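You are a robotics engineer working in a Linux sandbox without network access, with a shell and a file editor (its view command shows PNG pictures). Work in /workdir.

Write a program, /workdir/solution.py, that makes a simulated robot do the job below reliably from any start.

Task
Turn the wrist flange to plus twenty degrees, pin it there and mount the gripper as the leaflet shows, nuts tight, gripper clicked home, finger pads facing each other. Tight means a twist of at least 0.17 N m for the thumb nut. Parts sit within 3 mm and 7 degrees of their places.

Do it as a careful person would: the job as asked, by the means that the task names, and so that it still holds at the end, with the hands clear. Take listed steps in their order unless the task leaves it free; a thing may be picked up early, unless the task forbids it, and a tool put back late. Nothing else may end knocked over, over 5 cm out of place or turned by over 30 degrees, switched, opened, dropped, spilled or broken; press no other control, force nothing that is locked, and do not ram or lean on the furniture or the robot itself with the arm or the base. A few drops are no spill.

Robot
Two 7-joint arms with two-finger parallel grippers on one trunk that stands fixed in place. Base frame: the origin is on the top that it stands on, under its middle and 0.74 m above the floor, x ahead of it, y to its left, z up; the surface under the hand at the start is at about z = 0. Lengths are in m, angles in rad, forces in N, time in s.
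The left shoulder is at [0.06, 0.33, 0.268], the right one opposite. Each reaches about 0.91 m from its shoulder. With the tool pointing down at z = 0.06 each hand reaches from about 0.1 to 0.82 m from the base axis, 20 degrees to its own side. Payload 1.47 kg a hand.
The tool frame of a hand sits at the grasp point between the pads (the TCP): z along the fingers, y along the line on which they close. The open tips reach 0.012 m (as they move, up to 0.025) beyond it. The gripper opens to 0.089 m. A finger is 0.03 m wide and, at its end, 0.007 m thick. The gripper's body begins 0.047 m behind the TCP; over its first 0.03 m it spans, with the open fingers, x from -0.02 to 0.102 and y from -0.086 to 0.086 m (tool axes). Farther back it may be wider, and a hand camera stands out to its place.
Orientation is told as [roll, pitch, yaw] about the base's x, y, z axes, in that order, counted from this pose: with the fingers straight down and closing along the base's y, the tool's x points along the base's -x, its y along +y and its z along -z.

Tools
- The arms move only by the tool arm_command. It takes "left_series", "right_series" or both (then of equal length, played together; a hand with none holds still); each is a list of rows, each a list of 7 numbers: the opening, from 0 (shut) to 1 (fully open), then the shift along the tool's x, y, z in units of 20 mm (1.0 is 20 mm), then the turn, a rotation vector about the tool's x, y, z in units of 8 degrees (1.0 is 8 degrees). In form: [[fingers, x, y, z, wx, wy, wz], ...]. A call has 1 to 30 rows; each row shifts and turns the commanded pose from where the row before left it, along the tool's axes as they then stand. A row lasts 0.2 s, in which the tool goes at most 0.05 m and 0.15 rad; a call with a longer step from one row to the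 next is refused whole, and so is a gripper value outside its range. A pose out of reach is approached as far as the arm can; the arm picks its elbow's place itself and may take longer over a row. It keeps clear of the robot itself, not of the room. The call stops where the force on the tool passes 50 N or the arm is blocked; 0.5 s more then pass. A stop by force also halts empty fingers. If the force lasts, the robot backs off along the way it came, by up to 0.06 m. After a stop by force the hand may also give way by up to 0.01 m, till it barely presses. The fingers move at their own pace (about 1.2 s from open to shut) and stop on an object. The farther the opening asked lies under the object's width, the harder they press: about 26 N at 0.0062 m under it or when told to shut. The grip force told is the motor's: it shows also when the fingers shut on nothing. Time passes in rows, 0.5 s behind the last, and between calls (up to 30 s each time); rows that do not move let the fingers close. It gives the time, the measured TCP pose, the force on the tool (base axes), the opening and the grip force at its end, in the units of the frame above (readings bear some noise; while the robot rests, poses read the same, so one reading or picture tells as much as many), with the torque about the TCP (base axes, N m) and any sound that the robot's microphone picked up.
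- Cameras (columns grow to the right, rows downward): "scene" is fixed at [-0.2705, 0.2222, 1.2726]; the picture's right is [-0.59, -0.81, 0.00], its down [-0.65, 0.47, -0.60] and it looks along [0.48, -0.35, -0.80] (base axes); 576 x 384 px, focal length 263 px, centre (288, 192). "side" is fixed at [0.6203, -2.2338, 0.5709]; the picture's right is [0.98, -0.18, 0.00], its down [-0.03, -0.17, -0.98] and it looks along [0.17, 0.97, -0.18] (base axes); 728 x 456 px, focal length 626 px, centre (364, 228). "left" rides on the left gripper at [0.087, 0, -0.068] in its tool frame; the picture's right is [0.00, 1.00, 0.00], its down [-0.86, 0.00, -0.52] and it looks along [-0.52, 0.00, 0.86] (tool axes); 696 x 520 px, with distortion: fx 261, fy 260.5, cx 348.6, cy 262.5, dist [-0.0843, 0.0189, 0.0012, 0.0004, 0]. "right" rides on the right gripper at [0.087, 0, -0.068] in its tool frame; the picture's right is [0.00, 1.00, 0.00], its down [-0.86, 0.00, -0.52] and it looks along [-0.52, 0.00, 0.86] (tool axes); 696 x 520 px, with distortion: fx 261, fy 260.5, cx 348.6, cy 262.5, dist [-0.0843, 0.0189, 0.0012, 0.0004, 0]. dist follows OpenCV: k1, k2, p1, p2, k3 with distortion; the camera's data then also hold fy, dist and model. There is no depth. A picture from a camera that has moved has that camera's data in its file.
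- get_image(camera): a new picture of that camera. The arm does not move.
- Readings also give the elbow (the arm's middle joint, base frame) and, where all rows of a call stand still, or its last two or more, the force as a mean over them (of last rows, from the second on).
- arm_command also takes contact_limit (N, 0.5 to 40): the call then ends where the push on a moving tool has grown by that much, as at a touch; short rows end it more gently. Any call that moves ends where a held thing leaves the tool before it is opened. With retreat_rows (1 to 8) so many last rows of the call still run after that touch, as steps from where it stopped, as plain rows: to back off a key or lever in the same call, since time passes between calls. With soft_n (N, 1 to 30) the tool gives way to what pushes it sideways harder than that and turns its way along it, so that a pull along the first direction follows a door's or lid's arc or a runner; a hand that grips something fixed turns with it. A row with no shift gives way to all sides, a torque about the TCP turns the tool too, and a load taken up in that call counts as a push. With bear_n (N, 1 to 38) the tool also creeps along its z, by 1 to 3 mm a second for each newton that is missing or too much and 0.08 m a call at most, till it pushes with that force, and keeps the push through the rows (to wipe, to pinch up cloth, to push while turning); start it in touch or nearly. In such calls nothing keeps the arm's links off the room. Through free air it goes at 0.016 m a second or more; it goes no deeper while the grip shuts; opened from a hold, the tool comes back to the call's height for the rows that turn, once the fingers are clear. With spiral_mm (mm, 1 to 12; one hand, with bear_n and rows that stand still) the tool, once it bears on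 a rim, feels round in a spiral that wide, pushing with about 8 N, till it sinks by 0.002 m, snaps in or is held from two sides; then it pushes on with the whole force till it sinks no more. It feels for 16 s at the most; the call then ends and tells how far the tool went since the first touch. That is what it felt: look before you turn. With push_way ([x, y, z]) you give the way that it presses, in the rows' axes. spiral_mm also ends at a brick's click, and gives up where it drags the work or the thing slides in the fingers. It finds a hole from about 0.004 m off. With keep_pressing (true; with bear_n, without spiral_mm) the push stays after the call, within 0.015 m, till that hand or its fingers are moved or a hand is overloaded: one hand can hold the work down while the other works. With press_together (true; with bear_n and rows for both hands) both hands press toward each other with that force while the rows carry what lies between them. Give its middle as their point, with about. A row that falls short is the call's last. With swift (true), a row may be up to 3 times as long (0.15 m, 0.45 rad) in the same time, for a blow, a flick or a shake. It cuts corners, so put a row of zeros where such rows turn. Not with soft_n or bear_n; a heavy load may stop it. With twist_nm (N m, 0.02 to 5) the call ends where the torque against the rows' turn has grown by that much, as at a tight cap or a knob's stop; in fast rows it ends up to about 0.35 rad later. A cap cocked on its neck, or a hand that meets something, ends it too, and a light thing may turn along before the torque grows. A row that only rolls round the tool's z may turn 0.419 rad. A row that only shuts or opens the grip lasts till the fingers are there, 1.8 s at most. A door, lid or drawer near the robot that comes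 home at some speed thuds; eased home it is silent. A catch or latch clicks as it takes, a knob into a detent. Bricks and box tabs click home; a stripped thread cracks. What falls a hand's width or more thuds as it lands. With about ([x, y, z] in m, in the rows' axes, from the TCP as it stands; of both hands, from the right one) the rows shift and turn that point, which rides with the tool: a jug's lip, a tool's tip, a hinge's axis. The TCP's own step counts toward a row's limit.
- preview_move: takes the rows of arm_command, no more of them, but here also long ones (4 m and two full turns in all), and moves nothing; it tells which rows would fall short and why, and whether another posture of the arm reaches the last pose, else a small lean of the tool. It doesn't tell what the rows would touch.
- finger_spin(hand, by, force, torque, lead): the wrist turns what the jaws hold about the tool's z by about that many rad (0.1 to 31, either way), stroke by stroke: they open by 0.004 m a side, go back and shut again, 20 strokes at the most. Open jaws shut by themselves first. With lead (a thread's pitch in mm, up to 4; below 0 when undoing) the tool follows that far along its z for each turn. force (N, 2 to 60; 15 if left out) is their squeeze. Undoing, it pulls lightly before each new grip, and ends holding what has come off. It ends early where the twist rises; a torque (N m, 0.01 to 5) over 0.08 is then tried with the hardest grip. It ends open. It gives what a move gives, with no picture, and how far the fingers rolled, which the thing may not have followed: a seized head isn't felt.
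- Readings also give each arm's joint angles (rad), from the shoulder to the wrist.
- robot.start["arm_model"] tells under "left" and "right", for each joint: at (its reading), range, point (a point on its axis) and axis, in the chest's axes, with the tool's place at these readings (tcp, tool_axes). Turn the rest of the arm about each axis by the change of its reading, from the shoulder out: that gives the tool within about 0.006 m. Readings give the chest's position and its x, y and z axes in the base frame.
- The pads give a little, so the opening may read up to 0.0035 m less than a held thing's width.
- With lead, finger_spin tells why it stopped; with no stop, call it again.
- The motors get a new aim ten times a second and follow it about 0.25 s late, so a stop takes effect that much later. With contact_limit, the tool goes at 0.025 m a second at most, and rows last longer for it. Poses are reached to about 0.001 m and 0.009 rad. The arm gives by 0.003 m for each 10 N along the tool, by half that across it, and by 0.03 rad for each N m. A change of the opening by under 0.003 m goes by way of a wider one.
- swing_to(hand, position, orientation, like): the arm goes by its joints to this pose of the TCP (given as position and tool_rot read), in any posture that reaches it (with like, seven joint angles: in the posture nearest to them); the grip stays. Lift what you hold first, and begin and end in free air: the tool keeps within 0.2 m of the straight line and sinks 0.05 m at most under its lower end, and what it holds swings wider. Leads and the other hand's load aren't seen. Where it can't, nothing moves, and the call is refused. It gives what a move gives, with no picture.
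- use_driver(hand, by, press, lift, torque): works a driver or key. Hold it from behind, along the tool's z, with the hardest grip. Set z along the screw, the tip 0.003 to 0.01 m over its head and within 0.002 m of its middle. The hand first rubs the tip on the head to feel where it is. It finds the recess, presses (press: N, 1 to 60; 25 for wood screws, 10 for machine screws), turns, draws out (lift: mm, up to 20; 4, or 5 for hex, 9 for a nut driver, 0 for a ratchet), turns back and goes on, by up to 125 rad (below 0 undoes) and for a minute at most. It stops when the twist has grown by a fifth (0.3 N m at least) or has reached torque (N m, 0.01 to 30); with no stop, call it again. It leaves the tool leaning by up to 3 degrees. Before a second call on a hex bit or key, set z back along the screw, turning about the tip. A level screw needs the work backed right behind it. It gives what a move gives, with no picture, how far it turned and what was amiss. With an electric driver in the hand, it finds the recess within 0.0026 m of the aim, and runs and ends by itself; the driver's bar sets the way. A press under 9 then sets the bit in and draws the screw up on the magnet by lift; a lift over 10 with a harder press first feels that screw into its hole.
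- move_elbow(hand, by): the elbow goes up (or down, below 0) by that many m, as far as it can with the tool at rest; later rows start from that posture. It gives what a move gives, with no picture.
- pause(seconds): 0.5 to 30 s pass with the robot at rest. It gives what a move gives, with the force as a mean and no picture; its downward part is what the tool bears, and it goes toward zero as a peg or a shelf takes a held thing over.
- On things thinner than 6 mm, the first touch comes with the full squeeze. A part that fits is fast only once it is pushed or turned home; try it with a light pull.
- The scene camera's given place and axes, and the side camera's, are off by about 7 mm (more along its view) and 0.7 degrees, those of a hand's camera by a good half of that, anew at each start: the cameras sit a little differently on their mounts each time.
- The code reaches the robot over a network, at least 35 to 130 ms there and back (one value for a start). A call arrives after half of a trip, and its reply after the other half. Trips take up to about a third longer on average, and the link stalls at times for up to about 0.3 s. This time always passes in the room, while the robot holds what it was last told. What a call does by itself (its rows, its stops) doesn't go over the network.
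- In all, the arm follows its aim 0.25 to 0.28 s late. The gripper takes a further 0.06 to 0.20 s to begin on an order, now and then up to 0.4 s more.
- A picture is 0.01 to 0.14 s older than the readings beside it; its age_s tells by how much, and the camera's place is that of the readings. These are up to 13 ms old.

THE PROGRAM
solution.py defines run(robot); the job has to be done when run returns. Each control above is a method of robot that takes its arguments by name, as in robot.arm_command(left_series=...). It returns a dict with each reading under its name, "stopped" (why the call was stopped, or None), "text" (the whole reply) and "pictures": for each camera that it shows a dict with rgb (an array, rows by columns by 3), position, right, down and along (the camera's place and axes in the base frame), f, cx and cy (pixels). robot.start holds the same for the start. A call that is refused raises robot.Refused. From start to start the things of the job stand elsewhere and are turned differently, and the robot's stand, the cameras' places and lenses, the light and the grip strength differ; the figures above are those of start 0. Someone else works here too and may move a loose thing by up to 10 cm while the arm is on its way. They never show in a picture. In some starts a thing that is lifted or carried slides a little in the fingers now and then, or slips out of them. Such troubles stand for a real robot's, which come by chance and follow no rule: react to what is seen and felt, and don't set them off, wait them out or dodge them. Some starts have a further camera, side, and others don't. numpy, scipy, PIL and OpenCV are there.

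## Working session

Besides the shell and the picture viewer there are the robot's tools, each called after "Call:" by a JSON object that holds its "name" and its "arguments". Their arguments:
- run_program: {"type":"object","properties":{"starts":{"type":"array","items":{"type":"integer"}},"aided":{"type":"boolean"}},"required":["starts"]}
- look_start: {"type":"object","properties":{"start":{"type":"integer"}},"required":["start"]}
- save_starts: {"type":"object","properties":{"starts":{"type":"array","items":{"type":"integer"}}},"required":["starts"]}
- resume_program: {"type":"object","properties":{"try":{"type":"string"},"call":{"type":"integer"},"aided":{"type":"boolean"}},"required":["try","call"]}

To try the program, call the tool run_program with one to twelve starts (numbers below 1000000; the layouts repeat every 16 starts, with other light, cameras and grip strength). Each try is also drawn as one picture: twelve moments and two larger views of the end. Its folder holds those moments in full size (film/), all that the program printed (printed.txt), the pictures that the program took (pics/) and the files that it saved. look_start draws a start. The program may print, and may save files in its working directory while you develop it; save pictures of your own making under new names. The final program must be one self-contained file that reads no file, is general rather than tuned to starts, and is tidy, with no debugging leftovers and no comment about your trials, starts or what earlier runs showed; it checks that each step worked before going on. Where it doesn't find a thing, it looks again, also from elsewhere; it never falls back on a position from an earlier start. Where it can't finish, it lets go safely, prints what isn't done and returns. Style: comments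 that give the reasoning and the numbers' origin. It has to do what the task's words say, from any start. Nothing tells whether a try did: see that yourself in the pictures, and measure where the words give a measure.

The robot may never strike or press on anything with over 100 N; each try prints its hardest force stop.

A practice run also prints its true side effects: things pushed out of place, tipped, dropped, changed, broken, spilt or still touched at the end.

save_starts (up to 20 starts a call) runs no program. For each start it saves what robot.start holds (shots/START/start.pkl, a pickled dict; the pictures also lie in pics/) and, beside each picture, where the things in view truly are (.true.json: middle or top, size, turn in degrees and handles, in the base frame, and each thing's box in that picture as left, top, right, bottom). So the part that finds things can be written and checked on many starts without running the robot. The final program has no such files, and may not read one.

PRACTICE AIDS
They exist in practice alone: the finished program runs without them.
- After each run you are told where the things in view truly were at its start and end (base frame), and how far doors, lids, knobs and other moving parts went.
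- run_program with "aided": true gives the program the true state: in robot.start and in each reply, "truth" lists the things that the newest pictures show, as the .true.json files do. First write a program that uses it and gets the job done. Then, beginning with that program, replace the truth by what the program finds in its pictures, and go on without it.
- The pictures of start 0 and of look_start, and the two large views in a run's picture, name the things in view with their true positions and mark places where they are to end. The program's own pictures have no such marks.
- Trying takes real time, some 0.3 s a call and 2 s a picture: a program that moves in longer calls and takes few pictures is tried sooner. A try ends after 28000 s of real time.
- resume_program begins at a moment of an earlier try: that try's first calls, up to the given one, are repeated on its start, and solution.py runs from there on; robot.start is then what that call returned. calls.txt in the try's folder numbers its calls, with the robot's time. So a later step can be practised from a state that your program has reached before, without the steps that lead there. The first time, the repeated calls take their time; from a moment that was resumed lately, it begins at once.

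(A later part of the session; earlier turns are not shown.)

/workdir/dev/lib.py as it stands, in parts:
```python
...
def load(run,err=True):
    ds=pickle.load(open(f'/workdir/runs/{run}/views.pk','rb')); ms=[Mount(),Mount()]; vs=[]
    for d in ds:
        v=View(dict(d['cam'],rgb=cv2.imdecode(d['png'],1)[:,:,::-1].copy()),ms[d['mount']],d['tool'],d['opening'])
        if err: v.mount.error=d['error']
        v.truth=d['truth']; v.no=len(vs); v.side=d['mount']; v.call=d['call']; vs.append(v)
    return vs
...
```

```bash
cd /workdir && python3 -c "
import pickle
for s in (26,24,31):
    v=pickle.load(open(f'runs/014_start{s}/views.pk','rb'))
    for i in (55,-1):
        t=v[i]['truth']
        for k in ('air gripper','adapter plate','gripper finger'): print(s,i,t[k])
print(list(t))
"; for r in 009_start2 011_start21; do grep -B6 -A6 'heard: pop' runs/$r/log.txt | cut -c1-220; echo; done; cat runs/014_start26/calls.txt | sed -n '268,282p' | cut -c1-250
```

```text
26 55 [{'name': 'air gripper', 'centre': [0.28, 0.009, 0.151], 'size': [0.038, 0.054, 0.06], 'yaw': 111.0, 'tilt': 0, 'foot_top_z': [0.121, 0.181]}]
26 55 [{'name': 'adapter plate', 'centre': [0.28, 0.009, 0.12], 'size': [0.09, 0.048, 0.021], 'yaw': -69.0, 'tilt': 0, 'foot_top_z': [0.109, 0.13]}]
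26 55 [{'name': 'gripper finger', 'centre': [0.29, -0.406, 0.024], 'size': [0.018, 0.019, 0.048], 'yaw': -64.0, 'tilt': 0, 'foot_top_z': [0.0, 0.048]}, {'name': 'gripper finger', 'centre': [0.368, -0.122, 0.024], 'size': [0.018, 0.019, 0.048], 'yaw': 10.0, 'tilt': 0, 'foot_top_z': [0.0, 0.048]}]
26 -1 [{'name': 'air gripper', 'centre': [0.28, 0.009, 0.151], 'size': [0.038, 0.054, 0.06], 'yaw': 110.0, 'tilt': 0, 'foot_top_z': [0.121, 0.181]}]
26 -1 [{'name': 'adapter plate', 'centre': [0.28, 0.009, 0.12], 'size': [0.09, 0.048, 0.021], 'yaw': -69.0, 'tilt': 0, 'foot_top_z': [0.109, 0.13]}]
26 -1 [{'name': 'gripper finger', 'centre': [0.265, 0.004, 0.195], 'size': [0.018, 0.019, 0.048], 'yaw': -69.0, 'tilt': 0, 'foot_top_z': [0.171, 0.219]}, {'name': 'gripper finger', 'centre': [0.295, 0.015, 0.195], 'size': [0.018, 0.019, 0.048], 'yaw': 110.0, 'tilt': 0, 'foot_top_z': [0.171, 0.219]}]
24 55 [{'name': 'air gripper', 'centre': [0.23, 0.01, 0.151], 'size': [0.038, 0.054, 0.06], 'yaw': 111.0, 'tilt': 0, 'foot_top_z': [0.121, 0.181]}]
24 55 [{'name': 'adapter plate', 'centre': [0.23, 0.01, 0.12], 'size': [0.09, 0.048, 0.021], 'yaw': -70.0, 'tilt': 0, 'foot_top_z': [0.109, 0.13]}]
24 55 [{'name': 'gripper finger', 'centre': [0.205, -0.293, 0.024], 'size': [0.018, 0.019, 0.048], 'yaw': 165.0, 'tilt': 0, 'foot_top_z': [0.0, 0.048]}, {'name': 'gripper finger', 'centre': [0.258, -0.205, 0.024], 'size': [0.018, 0.019, 0.048], 'yaw': 59.0, 'tilt': 0, 'foot_top_z': [0.0, 0.048]}]
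24 -1 [{'name': 'air gripper', 'centre': [0.23, 0.01, 0.151], 'size': [0.038, 0.054, 0.06], 'yaw': 110.0, 'tilt': 0, 'foot_top_z': [0.121, 0.181]}]
24 -1 [{'name': 'adapter plate', 'centre': [0.23, 0.01, 0.12], 'size': [0.09, 0.048, 0.021], 'yaw': -70.0, 'tilt': 0, 'foot_top_z': [0.109, 0.13]}]
24 -1 [{'name': 'gripper finger', 'centre': [0.215, 0.004, 0.195], 'size': [0.018, 0.019, 0.048], 'yaw': -69.0, 'tilt': 0, 'foot_top_z': [0.171, 0.219]}, {'name': 'gripper finger', 'centre': [0.245, 0.015, 0.195], 'size': [0.018, 0.019, 0.048], 'yaw': 110.0, 'tilt': 0, 'foot_top_z': [0.171, 0.219]}]
31 55 [{'name': 'air gripper', 'centre': [0.281, 0.11, 0.151], 'size': [0.038, 0.054, 0.06], 'yaw': 110.0, 'tilt': 0, 'foot_top_z': [0.121, 0.181]}]
31 55 [{'name': 'adapter plate', 'centre': [0.281, 0.11, 0.12], 'size': [0.09, 0.048, 0.021], 'yaw': -70.0, 'tilt': 0, 'foot_top_z': [0.109, 0.13]}]
31 55 [{'name': 'gripper finger', 'centre': [0.356, 0.139, 0.024], 'size': [0.018, 0.019, 0.048], 'yaw': -67.0, 'tilt': 0, 'foot_top_z': [0.0, 0.048]}, {'name': 'gripper finger', 'centre': [0.298, -0.098, 0.024], 'size': [0.018, 0.019, 0.048], 'yaw': 100.0, 'tilt': 0, 'foot_top_z': [0.0, 0.048]}]
31 -1 [{'name': 'air gripper', 'centre': [0.281, 0.11, 0.151], 'size': [0.038, 0.054, 0.06], 'yaw': 110.0, 'tilt': 0, 'foot_top_z': [0.121, 0.181]}]
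31 -1 [{'name': 'adapter plate', 'centre': [0.281, 0.11, 0.12], 'size': [0.09, 0.048, 0.021], 'yaw': -69.0, 'tilt': 0, 'foot_top_z': [0.109, 0.13]}]
31 -1 [{'name': 'gripper finger', 'centre': [0.266, 0.105, 0.195], 'size': [0.018, 0.019, 0.048], 'yaw': -70.0, 'tilt': 0, 'foot_top_z': [0.171, 0.219]}, {'name': 'gripper finger', 'centre': [0.295, 0.116, 0.195], 'size': [0.018, 0.019, 0.048], 'yaw': 111.0, 'tilt': 0, 'foot_top_z': [0.171, 0.219]}]
['index pin', 'dowel', 'adapter plate', 'gripper finger', 'thumb nut', 'air gripper', 'wrist flange', 'leaflet', 'pin block']
[301 749s v68] in hand [ 2.39  0.08 -2.46] [-1.44  0.03] 0.56
[301 749s v68] in hand [-0.94  0.   -0.  ] [0.   0.03] 0.34
[304 755s v69] in hand [ 7.36  0.04 -5.26] [-5.76  0.08] 0.72
[304 755s v69] in hand [ 0.14 -0.    0.  ] [-0.   -0.26] 0.31
[306 757s v69] settle 1 [-0.05 -0.16 -0.3 ]
[307 760s v69] push 6 [ 1.05  0.06 -0.9 ] [ 1.2 -0.4  0.8] [([0.295, 0.115, 0.195], 109.0, 0, 0.171), ([0.265, 0.104, 0.195], -70.0, 0, 0.171)]
[308 762s v69]    > arm_command heard: pop
[308 762s v69] push 12 [ 0.75  0.26 -1.  ] [ 1.3 -1.1  0.2] [([0.294, 0.115, 0.195], 109.0, 0, 0.171), ([0.265, 0.105, 0.195], -70.0, 0, 0.171)]
[309 763s v69]    > arm_command heard: snap
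[309 763s v69] push 25 [ 1.65 -0.54 -1.1 ] [-3.   3.7 13.2] [([0.295, 0.115, 0.195], 109.0, 0, 0.171), ([0.265, 0.104, 0.195], -70.0, 0, 0.171)]
[313 768s v70] refine gripper finger [ 0.82 -0.4 ] -1.0 [263.34 103.26] 0.68
[313 768s v70] done [([0.295, 0.115, 0.195], 109.0, 0, 0.171), ([0.265, 0.104, 0.195], -70.0, 0, 0.171)]
[315 776s v70] real 985.83 cpu 17.8

[261 804s v64] approach [-0.04  0.59  0.4 ] [ 0.   -0.11  0.17]
[262 807s v64] push6 gripper finger [-0.54 -0.61 -0.1 ] [-0.3  0.6  0.7] [] true [-0.2 -0.1 -0.2] y-0 t0 held [ 0.5 -0.3  0.1] y0 t0
[263 809s v64] press12 gripper finger [-0.34 -0.51 -0.1 ] [-0.1  0.3  1. ] [] true [-0.2 -0.1 -0.2] y-0 t0 held [ 0.3 -0.3  0.1] y0 t0
[264 812s v64] press20 gripper finger [-0.54 -0.51 -0.1 ] [-0.4 -0.6  0.8] [] true [-0.2 -0.1 -0.2] y-0 t0 held [ 0.5 -0.3  0.1] y0 t0
[265 815s v64] press30 gripper finger [-0.44 -0.01 -0.3 ] [-4.8 -9.1 23.7] [] true [-0.2 -0.1 -0.2] y-0 t0 held [ 0.2  0.2 -0.1] y0 t0
[267 818s v64] pull False gripper finger [-0.34 -0.61 -0.2 ] [-0.1  1.7  4.8] [] true [-0.2 -0.1 -0.2] y-0 t0 held [ 0.3 -0.3  0. ] y-0 t0
[268 822s v64]    > arm_command heard: pop
[268 822s v64] press again gripper finger [-0.54 -0.61 -0.4 ] [1.2 0.2 1. ] ['pop'] true [-0.2 -0.1 -0.2] y-0 t0 held [ 0.4 -0.3 -0.2] y0 t0
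[275 831s v66] angle 20.37 [0.46 0.04] 0.94 true [20.2]
[275 831s v66] inspect gripper finger [ 0.64 -0.48  0.3 ] 1.51 0.7 0.84 true [-0.2 -0.1 -0.2] y-0 t0
[275 831s v66] plan gripper finger 24 right 2.28 twist 0.74 2.31 lean 0.08 0.08 hold 18.0
[278 835s v67] confirm gripper finger [-0.45 -0.26] -0.67 0.82 true [-0.2  0.2  0. ] y-0 t0
[280 837s v68] confirm gripper finger [-0.27  0.13] -0.13 0.8 true [0.1 0.1 0. ] y-0 t0

268 767.9 s arm_command
269 772.2 s arm_command
270 772.3 s get_image
271 773.3 s arm_command
272 774.0 s arm_command
273 777.5 s arm_command
274 779.0 s arm_command
275 780.2 s arm_command
276 782.0 s arm_command
277 783.9 s arm_command
278 784.0 s get_image
279 787.8 s arm_command
280 787.8 s get_image
281 789.0 s arm_command
282 794.9 s arm_command
```

```bash
cd /workdir && for s in 16 28; do grep -B5 -A1 'SETBACK' runs/014_start$s/log.txt | grep -v candidate | cut -c1-330; echo ======; done
```

```text
[112 215s v31] preview every row is in reach
[114 218s v32] confirm adapter plate [ 0.52 -0.91] 0.02 0.92 true [1.1 0.7 0.5] y-0 t0
[114 218s v32] confirm gripper finger [ 1.4  -0.59] -1.24 0.56 true [1.5 2.3 0. ] y-9 t0
[116 221s v33] confirm adapter plate [-0.45  0.17] -0.02 0.84 true [1.5 0.5 0.5] y-0 t0
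[116 221s v33] confirm adapter plate [ 0.12 -0.07] 0.07 0.87 true [1.4 0.6 0.5] y-0 t0
[118 223s v33] SETBACK the hand did not get down to the adapter plate [ 1.8  -1.24 -1.47  3.16 -1.21  1.22  1.63]
[121 232s v33] plan adapter plate 7 right 6.43 twist 1.67 1.06 lean 15.0 15.0 open 60.0 0.47 True
--
[149 287s v39] plan thumb nut 60 left 3.06 twist -0.04 -0.02 lean 0.08 0.08 open 36.5 1.0 True
[151 289s v39] preview every row is in reach
[154 297s v40] confirm thumb nut [ 0.51 -0.21] -0.0 0.89 true [0.2 0.6 0.5] y0 t0
[154 297s v40] confirm gripper finger [1.23 0.45] -0.92 0.77 true [-0.9 -0.2  0. ] y0 t0
[155 298s v40]    > arm_command left hand out of reach, approached as far as the arm can: row 3 (row 3: joint 1 at its end (1 is at the shoulder); short by 0.006 m and 0.0 rad)
[155 298s v40] SETBACK the left arm was stopped on its way [ 3.06 -0.9  -1.58  2.12 -0.99  1.24  0.65]
[158 301s v40] straighten left [ 3.03 -0.66 -1.28  1.66 -0.65  1.67  0.46]
--
[161 311s v40] preview every row is in reach
[163 315s v41] confirm thumb nut [-0.75 -0.03] 0.0 0.87 true [1.  0.6 0.5] y0 t0
[163 315s v41] confirm gripper finger [-1.6  -0.29] 0.0 0.78 true [0.7 0.1 0. ] y0 t0
[165 317s v42] confirm thumb nut [0.27 0.13] 0.0 0.81 true [0.7 0.5 0.5] y0 t0
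[165 317s v42] confirm thumb nut [-0.09 -0.05] 0.0 0.84 true [0.8 0.5 0.5] y0 t0
[167 319s v42] SETBACK the hand did not get down to the thumb nut [ 1.27  0.32 -0.03  2.25  0.02  0.57 -1.36]
[172 339s v42] plan thumb nut 60 right 3.17 twist -2.26 0.72 lean 0.08 0.08 open 36.5 1.0 True
--
[245 778s v54] preview every row is in reach
[247 782s v55] confirm air gripper [0.06 0.35] -0.77 0.84 true [0.4 0.  0.2] y0 t0
[247 782s v55] confirm gripper finger [-1.44  0.26] -1.4 0.86 true [ 0.7 -0.1  0. ] y2 t0
[249 784s v56] confirm air gripper [ 0.11 -0.47] -0.01 0.83 true [0.3 0.5 0.2] y0 t0
[249 784s v56] confirm air gripper [-0.07  0.18] -0.03 0.83 true [0.4 0.3 0.2] y0 t0
[251 788s v56] SETBACK the hand did not get down to the air gripper [ 0.5  -0.06 -0.23  2.75 -0.03  0.45 -1.07]
[252 790s v56] plan air gripper 38 right 2.31 twist -2.04 0.92 lean 0.08 0.08 open 66.0 0.24 True
--
[280 838s v62] plan gripper finger 37 right 2.08 twist -1.3 -0.67 lean 0.08 0.08 open 30.0 0.33 True
[282 840s v62] preview every row is in reach
[284 843s v63] confirm gripper finger [ 0.25 -0.68] -1.3 0.79 true [ 0.4 -0.2  0. ] y0 t0
[286 845s v64] confirm gripper finger [-0.34  0.18] 0.88 0.81 true [ 0.7 -0.4  0. ] y-1 t0
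[286 845s v64] confirm gripper finger [ 0.14 -0.11] -0.34 0.8 true [ 0.6 -0.3  0. ] y-0 t0
[288 848s v64] SETBACK the hand did not get down to the gripper finger [ 0.15 -0.18  0.39  2.89  0.17  0.42  1.19]
[289 850s v64] plan gripper finger 37 right 2.15 twist 1.83 -0.62 lean 0.08 0.08 open 30.0 0.33 True
======
[133 230s v34] in hand  [-2.9  0.6  0.5] y6 t1
[142 252s v34] preview every row is in reach
[146 261s v35] preview every row is in reach
[149 267s v36] preview every row is in reach
[151 273s v37] examine adapter plate [0.87, 0.15, 0.18, 0.21, 0.23] [365.19 303.56   0.  ] [0. 0. 1.] true [-0.2  0.4  0.5] y-0 t0
[151 273s v37] SETBACK the adapter plate had to be set down for another grip [-0.12 -0.26  0.23  2.83  0.11  0.56  1.83]
[152 278s v37] plan adapter plate 10 left 3.85 twist 2.34 -0.25 lean 0.08 0.08 open 60.0 0.29 True
--
[250 759s v55] plan air gripper 45 right 2.27 twist 1.27 0.92 lean 0.08 0.08 open 66.0 0.24 True
[252 761s v55] preview every row is in reach
[254 766s v56] confirm air gripper [-0.48  0.18] -0.25 0.87 true [0.4 0.8 0.2] y-0 t0
[256 768s v57] confirm air gripper [0.22 0.44] 0.03 0.85 true [0.2 0.4 0.2] y-0 t0
[256 768s v57] confirm air gripper [-0.16 -0.15] 0.13 0.86 true [0.3 0.6 0.2] y-1 t0
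[258 772s v57] SETBACK the hand did not get down to the air gripper [ 0.45  0.16  0.05  2.48 -0.02  0.5  -1.25]
[259 774s v57] plan air gripper 45 right 2.32 twist -1.87 0.92 lean 0.08 0.08 open 66.0 0.24 True
--
[314 860s v69] preview every row is in reach
[316 866s v70] confirm gripper finger [0.52 1.41] 2.71 0.82 true [1.  0.1 0. ] y-2 t0
[318 868s v71] confirm gripper finger [-0.29  0.12] 0.07 0.73 true [ 1.3 -0.   0. ] y-2 t0
[318 868s v71] confirm gripper finger [ 0.08 -0.07] 0.26 0.78 true [1.2 0.1 0. ] y-3 t0
[320 871s v71]    > arm_command right hand out of reach, approached as far as the arm can: row 2 (row 2: the arm would meet the robot's body; short by 0.015 m and 0.0 rad)
[320 871s v71] SETBACK the hand did not get down to the gripper finger [-0.15 -0.55 -0.01  3.09  0.25  1.09  0.3 ]
[322 873s v71]    > arm_command right hand out of reach, approached as far as the arm can: row 1 (row 1: the arm would meet the robot's body; short by 0.02 m and 0.0 rad) | stopped in row 1 (right hand): the arm was blocked (hand on the robot's body); the commanded pose is now the measured one
======
```

```bash
cd /workdir && cp solution.py /tmp/sol_014.py && cat > solution.py <<'E'
def run(robot):
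    print(robot.start["text"])
E
```

```text
(no output)
```

Call:
{"name": "resume_program", "arguments": {"try": "014_start16", "call": 167}}

```text
start 16: the program ran to its end; ended at 319 s after 0 calls; force stops 0; side effects: none; picture: runs/015_start16/film.png
truly, at the start (base frame, m): index pin middle [0.337, 0.138, 0.024], turned -129.0 degrees; dowel middle [0.27, 0.165, 0.033], turned -109.0 degrees; adapter plate middle [0.095, 0.183, 0.011], turned -6.0 degrees; gripper finger middle [0.193, 0.107, 0.024], turned -105.0 degrees; gripper finger middle [0.318, -0.193, 0.024], turned -137.0 degrees; thumb nut middle [0.371, 0.025, 0.01], turned -166.0 degrees; thumb nut middle [0.209, -0.111, 0.01], turned 178.0 degrees; air gripper middle [0.378, -0.239, 0.03], turned 79.0 degrees; wrist flange middle [0.277, 0.01, 0.102], turned to -0.0 degrees (shut -45.0, open 45.0); leaflet middle [0.507, 0.078, 0.133], turned -93.0 degrees; pin block middle [0.276, 0.183, 0.015], turned -109.0 degrees
truly, at the end (base frame, m): index pin middle [0.227, -0.009, 0.109], turned -144.0 degrees; dowel middle [0.293, 0.015, 0.11], turned -127.0 degrees; adapter plate middle [0.28, 0.01, 0.12], turned -70.0 degrees; gripper finger middle [0.193, 0.107, 0.024], turned -105.0 degrees; gripper finger middle [0.318, -0.193, 0.024], turned -137.0 degrees; thumb nut middle [0.371, 0.025, 0.01], turned -166.0 degrees; thumb nut middle [0.209, -0.111, 0.01], turned 178.0 degrees; air gripper middle [0.378, -0.239, 0.03], turned 79.0 degrees; wrist flange middle [0.277, 0.009, 0.102], turned to 19.5 degrees (shut -45.0, open 45.0); pin block middle [0.275, 0.183, 0.015], turned -110.0 degrees; leaflet middle [0.507, 0.078, 0.133], turned -93.0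 degrees
truly, parts that move: wrist flange turns from -45 (shut) to 45 (open) degrees: -0 at the start, -0 to 20.3 on the way, 19.5 at the end
time: 319.2
left_position: [0.2103, -0.1133, 0.0351]
left_tool_rot: [0.0, 0.0, 0.545]
left_force: [-0.4, 0.4, 0.5]
left_ft_torque: [-0.02, -0.03, 0.03]
left_gripper_width: 0.0369
left_gripper_force: 0.0
left_joint angles: [1.272, 0.323, -0.028, 2.251, 0.017, 0.567, -1.365]
left_elbow: [0.1016, 0.1941, 0.528]
right_position: [0.2217, -0.6555, 0.3003]
right_tool_rot: [0.005, 0.0, 2.014]
right_force: [0.1, -0.3, 0.0]
right_ft_torque: [-0.01, 0.03, -0.01]
right_gripper_width: 0.0887
right_gripper_force: 0.1
right_joint angles: [-0.745, -0.414, -0.3, 2.217, -0.127, 1.325, 0.138]
right_elbow: [-0.0035, -0.2921, 0.5571]
left joints allow a turn about the tool's z of: [2.443, -5.061]
chest position: [0.0001, -0.0001, 0.268]
chest axes: [[1.0, 0.0, 0.0], [0.0, 1.0, 0.0], [0.0, 0.0, 1.0]]
```

```bash
cd /workdir && for s in 16 28 17; do grep -h gripped runs/014_start$s/log.txt | cut -c1-150; echo; done; grep -n -B8 -A8 'did not get down' src_v1/*.py | cut -c1-170 | head -40; sed -n '160,170p' runs/014_start16/calls.txt
```

```text
[67 134s v21] gripped 16.2 16.4 [ 0.3  0.2 -0.4] [-2.42 -0.31  0.51] [ 0.99 -0.1  -0.39  2.73 -0.07  0.51 -0.32]
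[93 183s v27] gripped 7.6 8.0 [ 0.4 -0.3  0.2] [-1.73 -0.5  -0.17] [ 1.05 -0.38 -0.45  2.95 -0.31  0.56  0.23]
[131 249s v35] gripped 47.9 48.0 [-0.1 -0.5  0.5] [ 1.4  -0.81 -0.62] [ 0.82  0.56  0.61  2.06 -0.09  0.64 -1.61]
[181 352s v44] gripped 24.7 24.5 [ 0.  -0.1 -0.3] [ 1.84 -0.94  0.3 ] [ 0.01 -0.46  1.18  2.92  0.84  0.57  1.67]
[216 571s v50] gripped 24.0 24.5 [ 0.3 -0.4  0.9] [ 0.87 -0.37 -0.95] [ 0.56  0.35  0.23  2.23  0.09  0.59 -1.71]
[261 805s v58] gripped 53.9 54.0 [-0.1 -0.5  0.5] [0.94 0.38 0.43] [-0.23 -0.05  0.52  2.75  0.06  0.44  2.  ]
[298 864s v66] gripped 17.9 18.0 [0.2 0.3 0. ] [-0.23 -1.41 -0.6 ] [ 1.   -0.18 -0.57  2.88 -0.24  0.43 -1.66]
[325 913s v72] gripped 17.7 18.0 [0.2 0.8 0.6] [ 1.22  1.53 -1.2 ] [ 1.52 -0.31 -0.62  2.98 -0.41  0.45 -2.13]

[66 129s v21] gripped 17.1 16.4 [-1.  -0.2  0.5] [-1.26 -1.96  0.51] [ 0.88  0.04  0.47  2.58 -0.02  0.53 -1.39]
[93 177s v27] gripped 8.0 8.0 [ 0.9 -0.2  0.8] [-0.98  1.16  0.53] [ 0.65 -0.22  0.08  2.84  0.04  0.53 -0.05]
[132 230s v33] gripped 49.6 48.0 [0.9 0.1 6. ] [ 0.38 -3.88  1.19] [ 0.76 -0.48  0.01  3.13 -0.24  0.84 -0.29]
[161 288s v39] gripped 48.0 48.0 [ 0.1  0.3 -0.2] [ 0.15 -1.19 -0.62] [-0.27 -0.06  0.37  2.83  0.06  0.36  2.3 ]
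[188 340s v45] gripped 24.7 24.5 [-0.8 -0.9 -0.4] [-2.07  1.01 -0.8 ] [ 0.15 -0.27  0.17  3.01  0.11  0.41 -0.03]
[224 557s v51] gripped 24.9 24.5 [-0.7 -0.1  0.1] [ 0.25 -0.29 -0.44] [-0.32 -0.44  0.12  3.07  0.17  0.77  0.14]
[268 789s v59] gripped 54.0 54.0 [-0.4  0.6  0.1] [-0.92 -0.48  1.23] [ 0.11  0.17  0.38  2.48 -0.13  0.51  1.97]
[296 831s v65] gripped 17.9 18.0 [ 0.3  0.7 -0.2] [ 0.77 -0.3  -2.4 ] [ 0.52 -0.31  0.33  3.02  0.24  0.42  0.34]
[333 889s v73] gripped 18.0 18.0 [ 0.  -0.1 -0.2] [ 0.6  -0.35  0.35] [ 0.74 -1.04 -1.39  3.05 -0.81  1.25 -2.05]

[67 132s v21] gripped 17.2 16.4 [ 0.2  0.9 -1.2] [-1.29 -0.36 -0.09] [ 0.8   0.27  0.13  2.26 -0.06  0.61  0.11]
[92 169s v27] gripped 8.2 8.0 [-0.3  0.4 -0.4] [-1.39 -0.6  -0.47] [ 0.71 -0.52 -0.28  3.06 -0.26  0.59  0.07]
[121 220s v33] gripped 48.1 48.0 [0.  0.5 0.4] [-0.38 -0.52 -0.12] [ 0.62  0.92  0.61  1.44 -0.58  0.97 -1.56]
[146 265s v39] gripped 24.6 24.5 [ 1.2  0.5 -0.2] [ 0.58 -0.03 -0.2 ] [ 0.5   0.05  0.08  2.65 -0.    0.44 -0.21]
[184 499s v45] gripped 24.8 24.5 [ 0.3  0.2 -0.6] [ 1.38  0.24 -0.34] [ 1.66 -0.02 -0.3   2.71  0.43  0.6  -2.33]
[256 776s v64] gripped 54.3 54.0 [ 0.6  0.3 -0.1] [-0.5   1.36 -0.17] [ 0.48 -0.03  0.26  2.73  0.02  0.43 -0.63]
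[283 816s v70] gripped 17.9 18.0 [ 0.6  0.  -0.1] [ 1.47 -0.46  0.1 ] [ 0.47 -0.17 -0.24  2.89 -0.11  0.42 -0.59]
[308 867s v76] gripped 17.0 17.0 [ 0.4 -0.5  1. ] [0.33 0.63 0.57] [ 0.58 -0.31  0.94  2.95  1.2   0.46  1.25]
[335 918s v82] gripped 18.0 18.0 [-0.6  0.  -0.8] [ 1.49  0.21 -0.1 ] [ 1.09 -0.13 -0.42  2.85 -0.14  0.42 -1.27]

160 310.9 s arm_command
161 310.9 s preview_move
162 314.6 s arm_command
163 314.7 s get_image
164 317.0 s arm_command
165 317.0 s get_image
166 318.1 s arm_command
167 319.2 s arm_command
168 320.4 s arm_command
169 323.1 s arm_command
170 329.9 s arm_command
```

```bash
cd /workdir && awk -F'[][ ]' '$2>=308 && $2<=336' runs/014_start28/log.txt | grep -vE 'confirm|candidate' | cut -c1-330; grep -h 'out of reach\|blocked' runs/01[0-4]*/log.txt | grep -v preview | cut -c1-250; cat /tmp/t.py; cat dev/lib.py
```

```text
[312 858s v69] angle 20.0 [-0.17 -0.09] 0.93 true [19.8]
[312 858s v69] inspect gripper finger [-0.14 -0.37  0.31] 1.13 0.85 true [-0.9 -0.1 -0.2] y0 t0
[312 858s v69] plan gripper finger 5 right 4.44 twist -0.45 -0.51 lean 30.0 30.0 open 30.0 0.3 True
[314 860s v69] preview every row is in reach
[320 871s v71]    > arm_command right hand out of reach, approached as far as the arm can: row 2 (row 2: the arm would meet the robot's body; short by 0.015 m and 0.0 rad)
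[320 871s v71] SETBACK the hand did not get down to the gripper finger [-0.15 -0.55 -0.01  3.09  0.25  1.09  0.3 ]
[322 873s v71]    > arm_command right hand out of reach, approached as far as the arm can: row 1 (row 1: the arm would meet the robot's body; short by 0.02 m and 0.0 rad) | stopped in row 1 (right hand): the arm was blocked (hand on the robot's body); the commanded pose is now the measured one
[322 873s v71] plan gripper finger 5 right 6.43 twist -0.43 -0.51 lean 30.0 30.0 open 30.0 0.3 True
[323 874s v71]    > arm_command right hand out of reach, approached as far as the arm can: row 1 (row 1: the arm would meet the robot's body; short by 0.024 m and 0.0 rad) | stopped in row 1 (right hand): the arm was blocked (hand on the robot's body); the commanded pose is now the measured one
[324 874s v71] preview right hand would fall short: row 6 (row 6: the arm would meet the robot's body; short by 0.054 m and 0.0 rad; another posture of the arm reaches the last pose)
[324 874s v71] plan gripper finger 3 right 6.73 twist 2.71 2.63 lean 30.0 30.0 open 30.0 0.3 True
[326 876s v71] preview every row is in reach
[333 889s v73] gripped 18.0 18.0 [ 0.  -0.1 -0.2] [ 0.6  -0.35  0.35] [ 0.74 -1.04 -1.39  3.05 -0.81  1.25 -2.05]
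[334 889s v74] in hand  [-0.   0.3  0. ] y-0 t0
[3 11s v1]    > arm_command left hand out of reach, approached as far as the arm can: row 12 (row 12: the arm would meet the robot's body; short by 0.004 m and 0.14 rad)
[133 249s v37]    > arm_command left hand out of reach, approached as far as the arm can: row 3 (row 3: joint 1 at its end (1 is at the shoulder); short by 0.009 m and 0.0 rad)
[139 264s v38]    > arm_command left hand out of reach, approached as far as the arm can: row 4 (row 4: joint 1 at its end (1 is at the shoulder); short by 0.012 m and 0.0 rad)
[145 279s v39]    > arm_command left hand out of reach, approached as far as the arm can: row 3 (row 3: joint 1 at its end (1 is at the shoulder); short by 0.003 m and 0.0 rad)
[151 294s v40]    > arm_command left hand out of reach, approached as far as the arm can: row 4 (row 4: joint 1 at its end (1 is at the shoulder); short by 0.01 m and 0.0 rad)
[117 223s v32]    > arm_command stopped in row 22 (left hand): the arm was blocked (arm near the robot's body); the commanded pose is now the measured one
[155 298s v40]    > arm_command left hand out of reach, approached as far as the arm can: row 3 (row 3: joint 1 at its end (1 is at the shoulder); short by 0.006 m and 0.0 rad)
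[320 871s v71]    > arm_command right hand out of reach, approached as far as the arm can: row 2 (row 2: the arm would meet the robot's body; short by 0.015 m and 0.0 rad)
[322 873s v71]    > arm_command right hand out of reach, approached as far as the arm can: row 1 (row 1: the arm would meet the robot's body; short by 0.02 m and 0.0 rad) | stopped in row 1 (right hand): the arm was blocked (hand on the robot's body)
[323 874s v71]    > arm_command right hand out of reach, approached as far as the arm can: row 1 (row 1: the arm would meet the robot's body; short by 0.024 m and 0.0 rad) | stopped in row 1 (right hand): the arm was blocked (hand on the robot's body
exec(open('/workdir/dev/lib.py').read())
class R:
    Refused=Exception
    start=pickle.load(open('/workdir/shots/0/start.pkl','rb'))
def layout(s):
    tr={}
    for f in glob.glob(f'/workdir/shots/{s}/pics/*.true.json'):
        d=json.load(open(f))
        for t in (d if isinstance(d,list) else d.get('things',d)):
            l=tr.setdefault(t['name'],[])
            if not any(u['centre']==t['centre'] for u in l): l.append(t)
    class V: truth=tr
    b=Bench(R); b.stand,b.easel,th=true_scene(V); b.things=[Thing(k,T) for k,T in th]; b.angle=TARGET_ANGLE
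    return b
def desc(c,p,n):
    a=p.arm; room=Room(b.blockers(p.thing))
    return f"{p.thing.kind.name[-6:]} n{n} {a.side[0]} c{c:.1f} g{p.grip.cost:.1f} lean {math.acos(-p.pick[2,2]*.999999)/DEG:.0f},{math.acos(-p.place[2,2]*.999999)/DEG:.0f} tw {a.posture(p.pick)[2]:.1f},{a.posture(p.place)[2]:.1f} room {clearance(p.pick,p.grip.opening,room.points)/MM:.0f},{clearance(p.place,p.grip.opening,room.points)/MM:.0f} op{p.grip.opening/MM:.0f} {'seat' if p.seat is not None else 'TABLE%.1f'%p.end[2,2]}"
if __name__=='__main__' and sys.argv[1]!='lib':
  for s in map(int,sys.argv[1:]):
    b=layout(s); P=Planner(b); T0=time.time()
    for kind,seats in SEATS.items():
        for _ in seats:
            if not b.loose(kind): continue
            for tol in (False,True):
                t0=time.time(); o=sorted([x for t in b.loose(kind) for g in [list(grips(t,tol))] for a in b.arms for x in P.options(t,a,g,tol)],key=first)
                if o and (o[0][0]>(9 if kind is DOWEL else 5) or tol): print(s,tol,desc(*o[0],len(o)),'%.0fs'%(time.time()-t0),flush=True)
                if o: break
            if not o: print(s,kind.name,'NONE'); continue
            p=o[0][1]; seat=p.seat if p.seat is not None else P.seats(p.arm,p.thing)[0][2]; p.thing.seat=seat; p.thing.pose=b.flange()@seat
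    print(s,'%.0fs'%(time.time()-T0))
import sys,glob,pickle,json,os,time
for f in sorted(glob.glob('/workdir/src/[1-8]*.py')): exec(compile(open(f).read(),f,'exec'))
np.set_printoptions(precision=3,suppress=True,linewidth=160)
def oldview(f,mount,w=.0888):
    d=pickle.load(open(f+'.pkl','rb')); c=dict(d['cam'],rgb=cv2.imread(f+'.png')[:,:,::-1].copy())
    T=np.eye(4);T[:3,3]=d['pose'][0];T[:3,:3]=d['pose'][1]
    return View(c,mount,T,w)
def overlay(v,items,size=400,pad=1.25,blockers=(),label='',gamma=.8):
    px=np.concatenate([edges_in_view(v,s,T,blockers)[1] for s,T in items])
    al=np.concatenate([v.project(apply(T,s.skin[:,:3])) for s,T in items])
    al=np.clip(al,0,v.size)
    c=(al.min(0)+al.max(0))/2; h=max(20,np.ptp(al,axis=0).max()/2*pad); k=size/2/h
    im=cv2.warpAffine(((v.raw[:,:,::-1]/255.)**gamma*255).astype(np.uint8),np.array([[k,0,size/2-k*c[0]],[0,k,size/2-k*c[1]]]),(size,size),flags=cv2.INTER_CUBIC)
    for p in (px-c)*k+size/2: cv2.circle(im,tuple((p*16).round().astype(int).tolist()),10,(0,255,0),-1,cv2.LINE_AA,4)
    cv2.putText(im,label,(3,12),0,0.4,(0,255,255),1)
    return im
def sheet(ims,cols,f='/workdir/v/a.png'):
    ims=list(ims)
    while len(ims)%cols: ims.append(ims[0]*0)
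    cv2.imwrite(f,np.vstack([np.hstack(ims[i:i+cols]) for i in range(0,len(ims),cols)]))
def tune(make,par,views,T,keys=None,rounds=3,blockers=()):
    def score(p):
        s=make(**p);t=0
        for v in views:
            _,px,n,l=edges_in_view(v,s,T,blockers); e=np.maximum(edge_strength(v,px,n,l),0); t+=np.sqrt(e).mean()
        return t/len(views)
    best=score(par)
    for st in (1,.5,.25)[:rounds]:
        for k in keys or par:
            for sg in(1,-1):
                while True:
                    q=dict(par);q[k]+=sg*st;sc=score(q)
                    if sc<=best: break
                    best,par=sc,q
    print(round(best,3),par); return par
def load(run,err=True):
    ds=pickle.load(open(f'/workdir/runs/{run}/views.pk','rb')); ms=[Mount(),Mount()]; vs=[]
    for d in ds:
        v=View(dict(d['cam'],rgb=cv2.imdecode(d['png'],1)[:,:,::-1].copy()),ms[d['mount']],d['tool'],d['opening'])
        if err: v.mount.error=d['error']
        v.truth=d['truth']; v.no=len(vs); v.side=d['mount']; v.call=d['call']; vs.append(v)
    return vs
SURVEYS=['009_start0','009_start2']+[f'010_start{i}' for i in (1,3,4,6,7,8,9,10,11,12,13)]
def _T(t): return pose(*t['centre'][:2],t['foot_top_z'][0],t['yaw']*DEG)
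def true_scene(v):
    tr=v.truth; stand=pose(*tr['wrist flange'][0]['pivot']); easel=_T(tr['leaflet'][0])@pose(y=-.0975,yaw=90*DEG)
    th=[(k,_T(t)@pose(y=-.0012*(k is FINGER))) for k in (PIN,DOWEL,PLATE,NUT,GRIPPER,FINGER,BLOCK) for t in tr.get(k.name,[])]
    return stand,easel,th
def log(*a): LOG.append(a)
LOG=[]
def off(*a): return None
```

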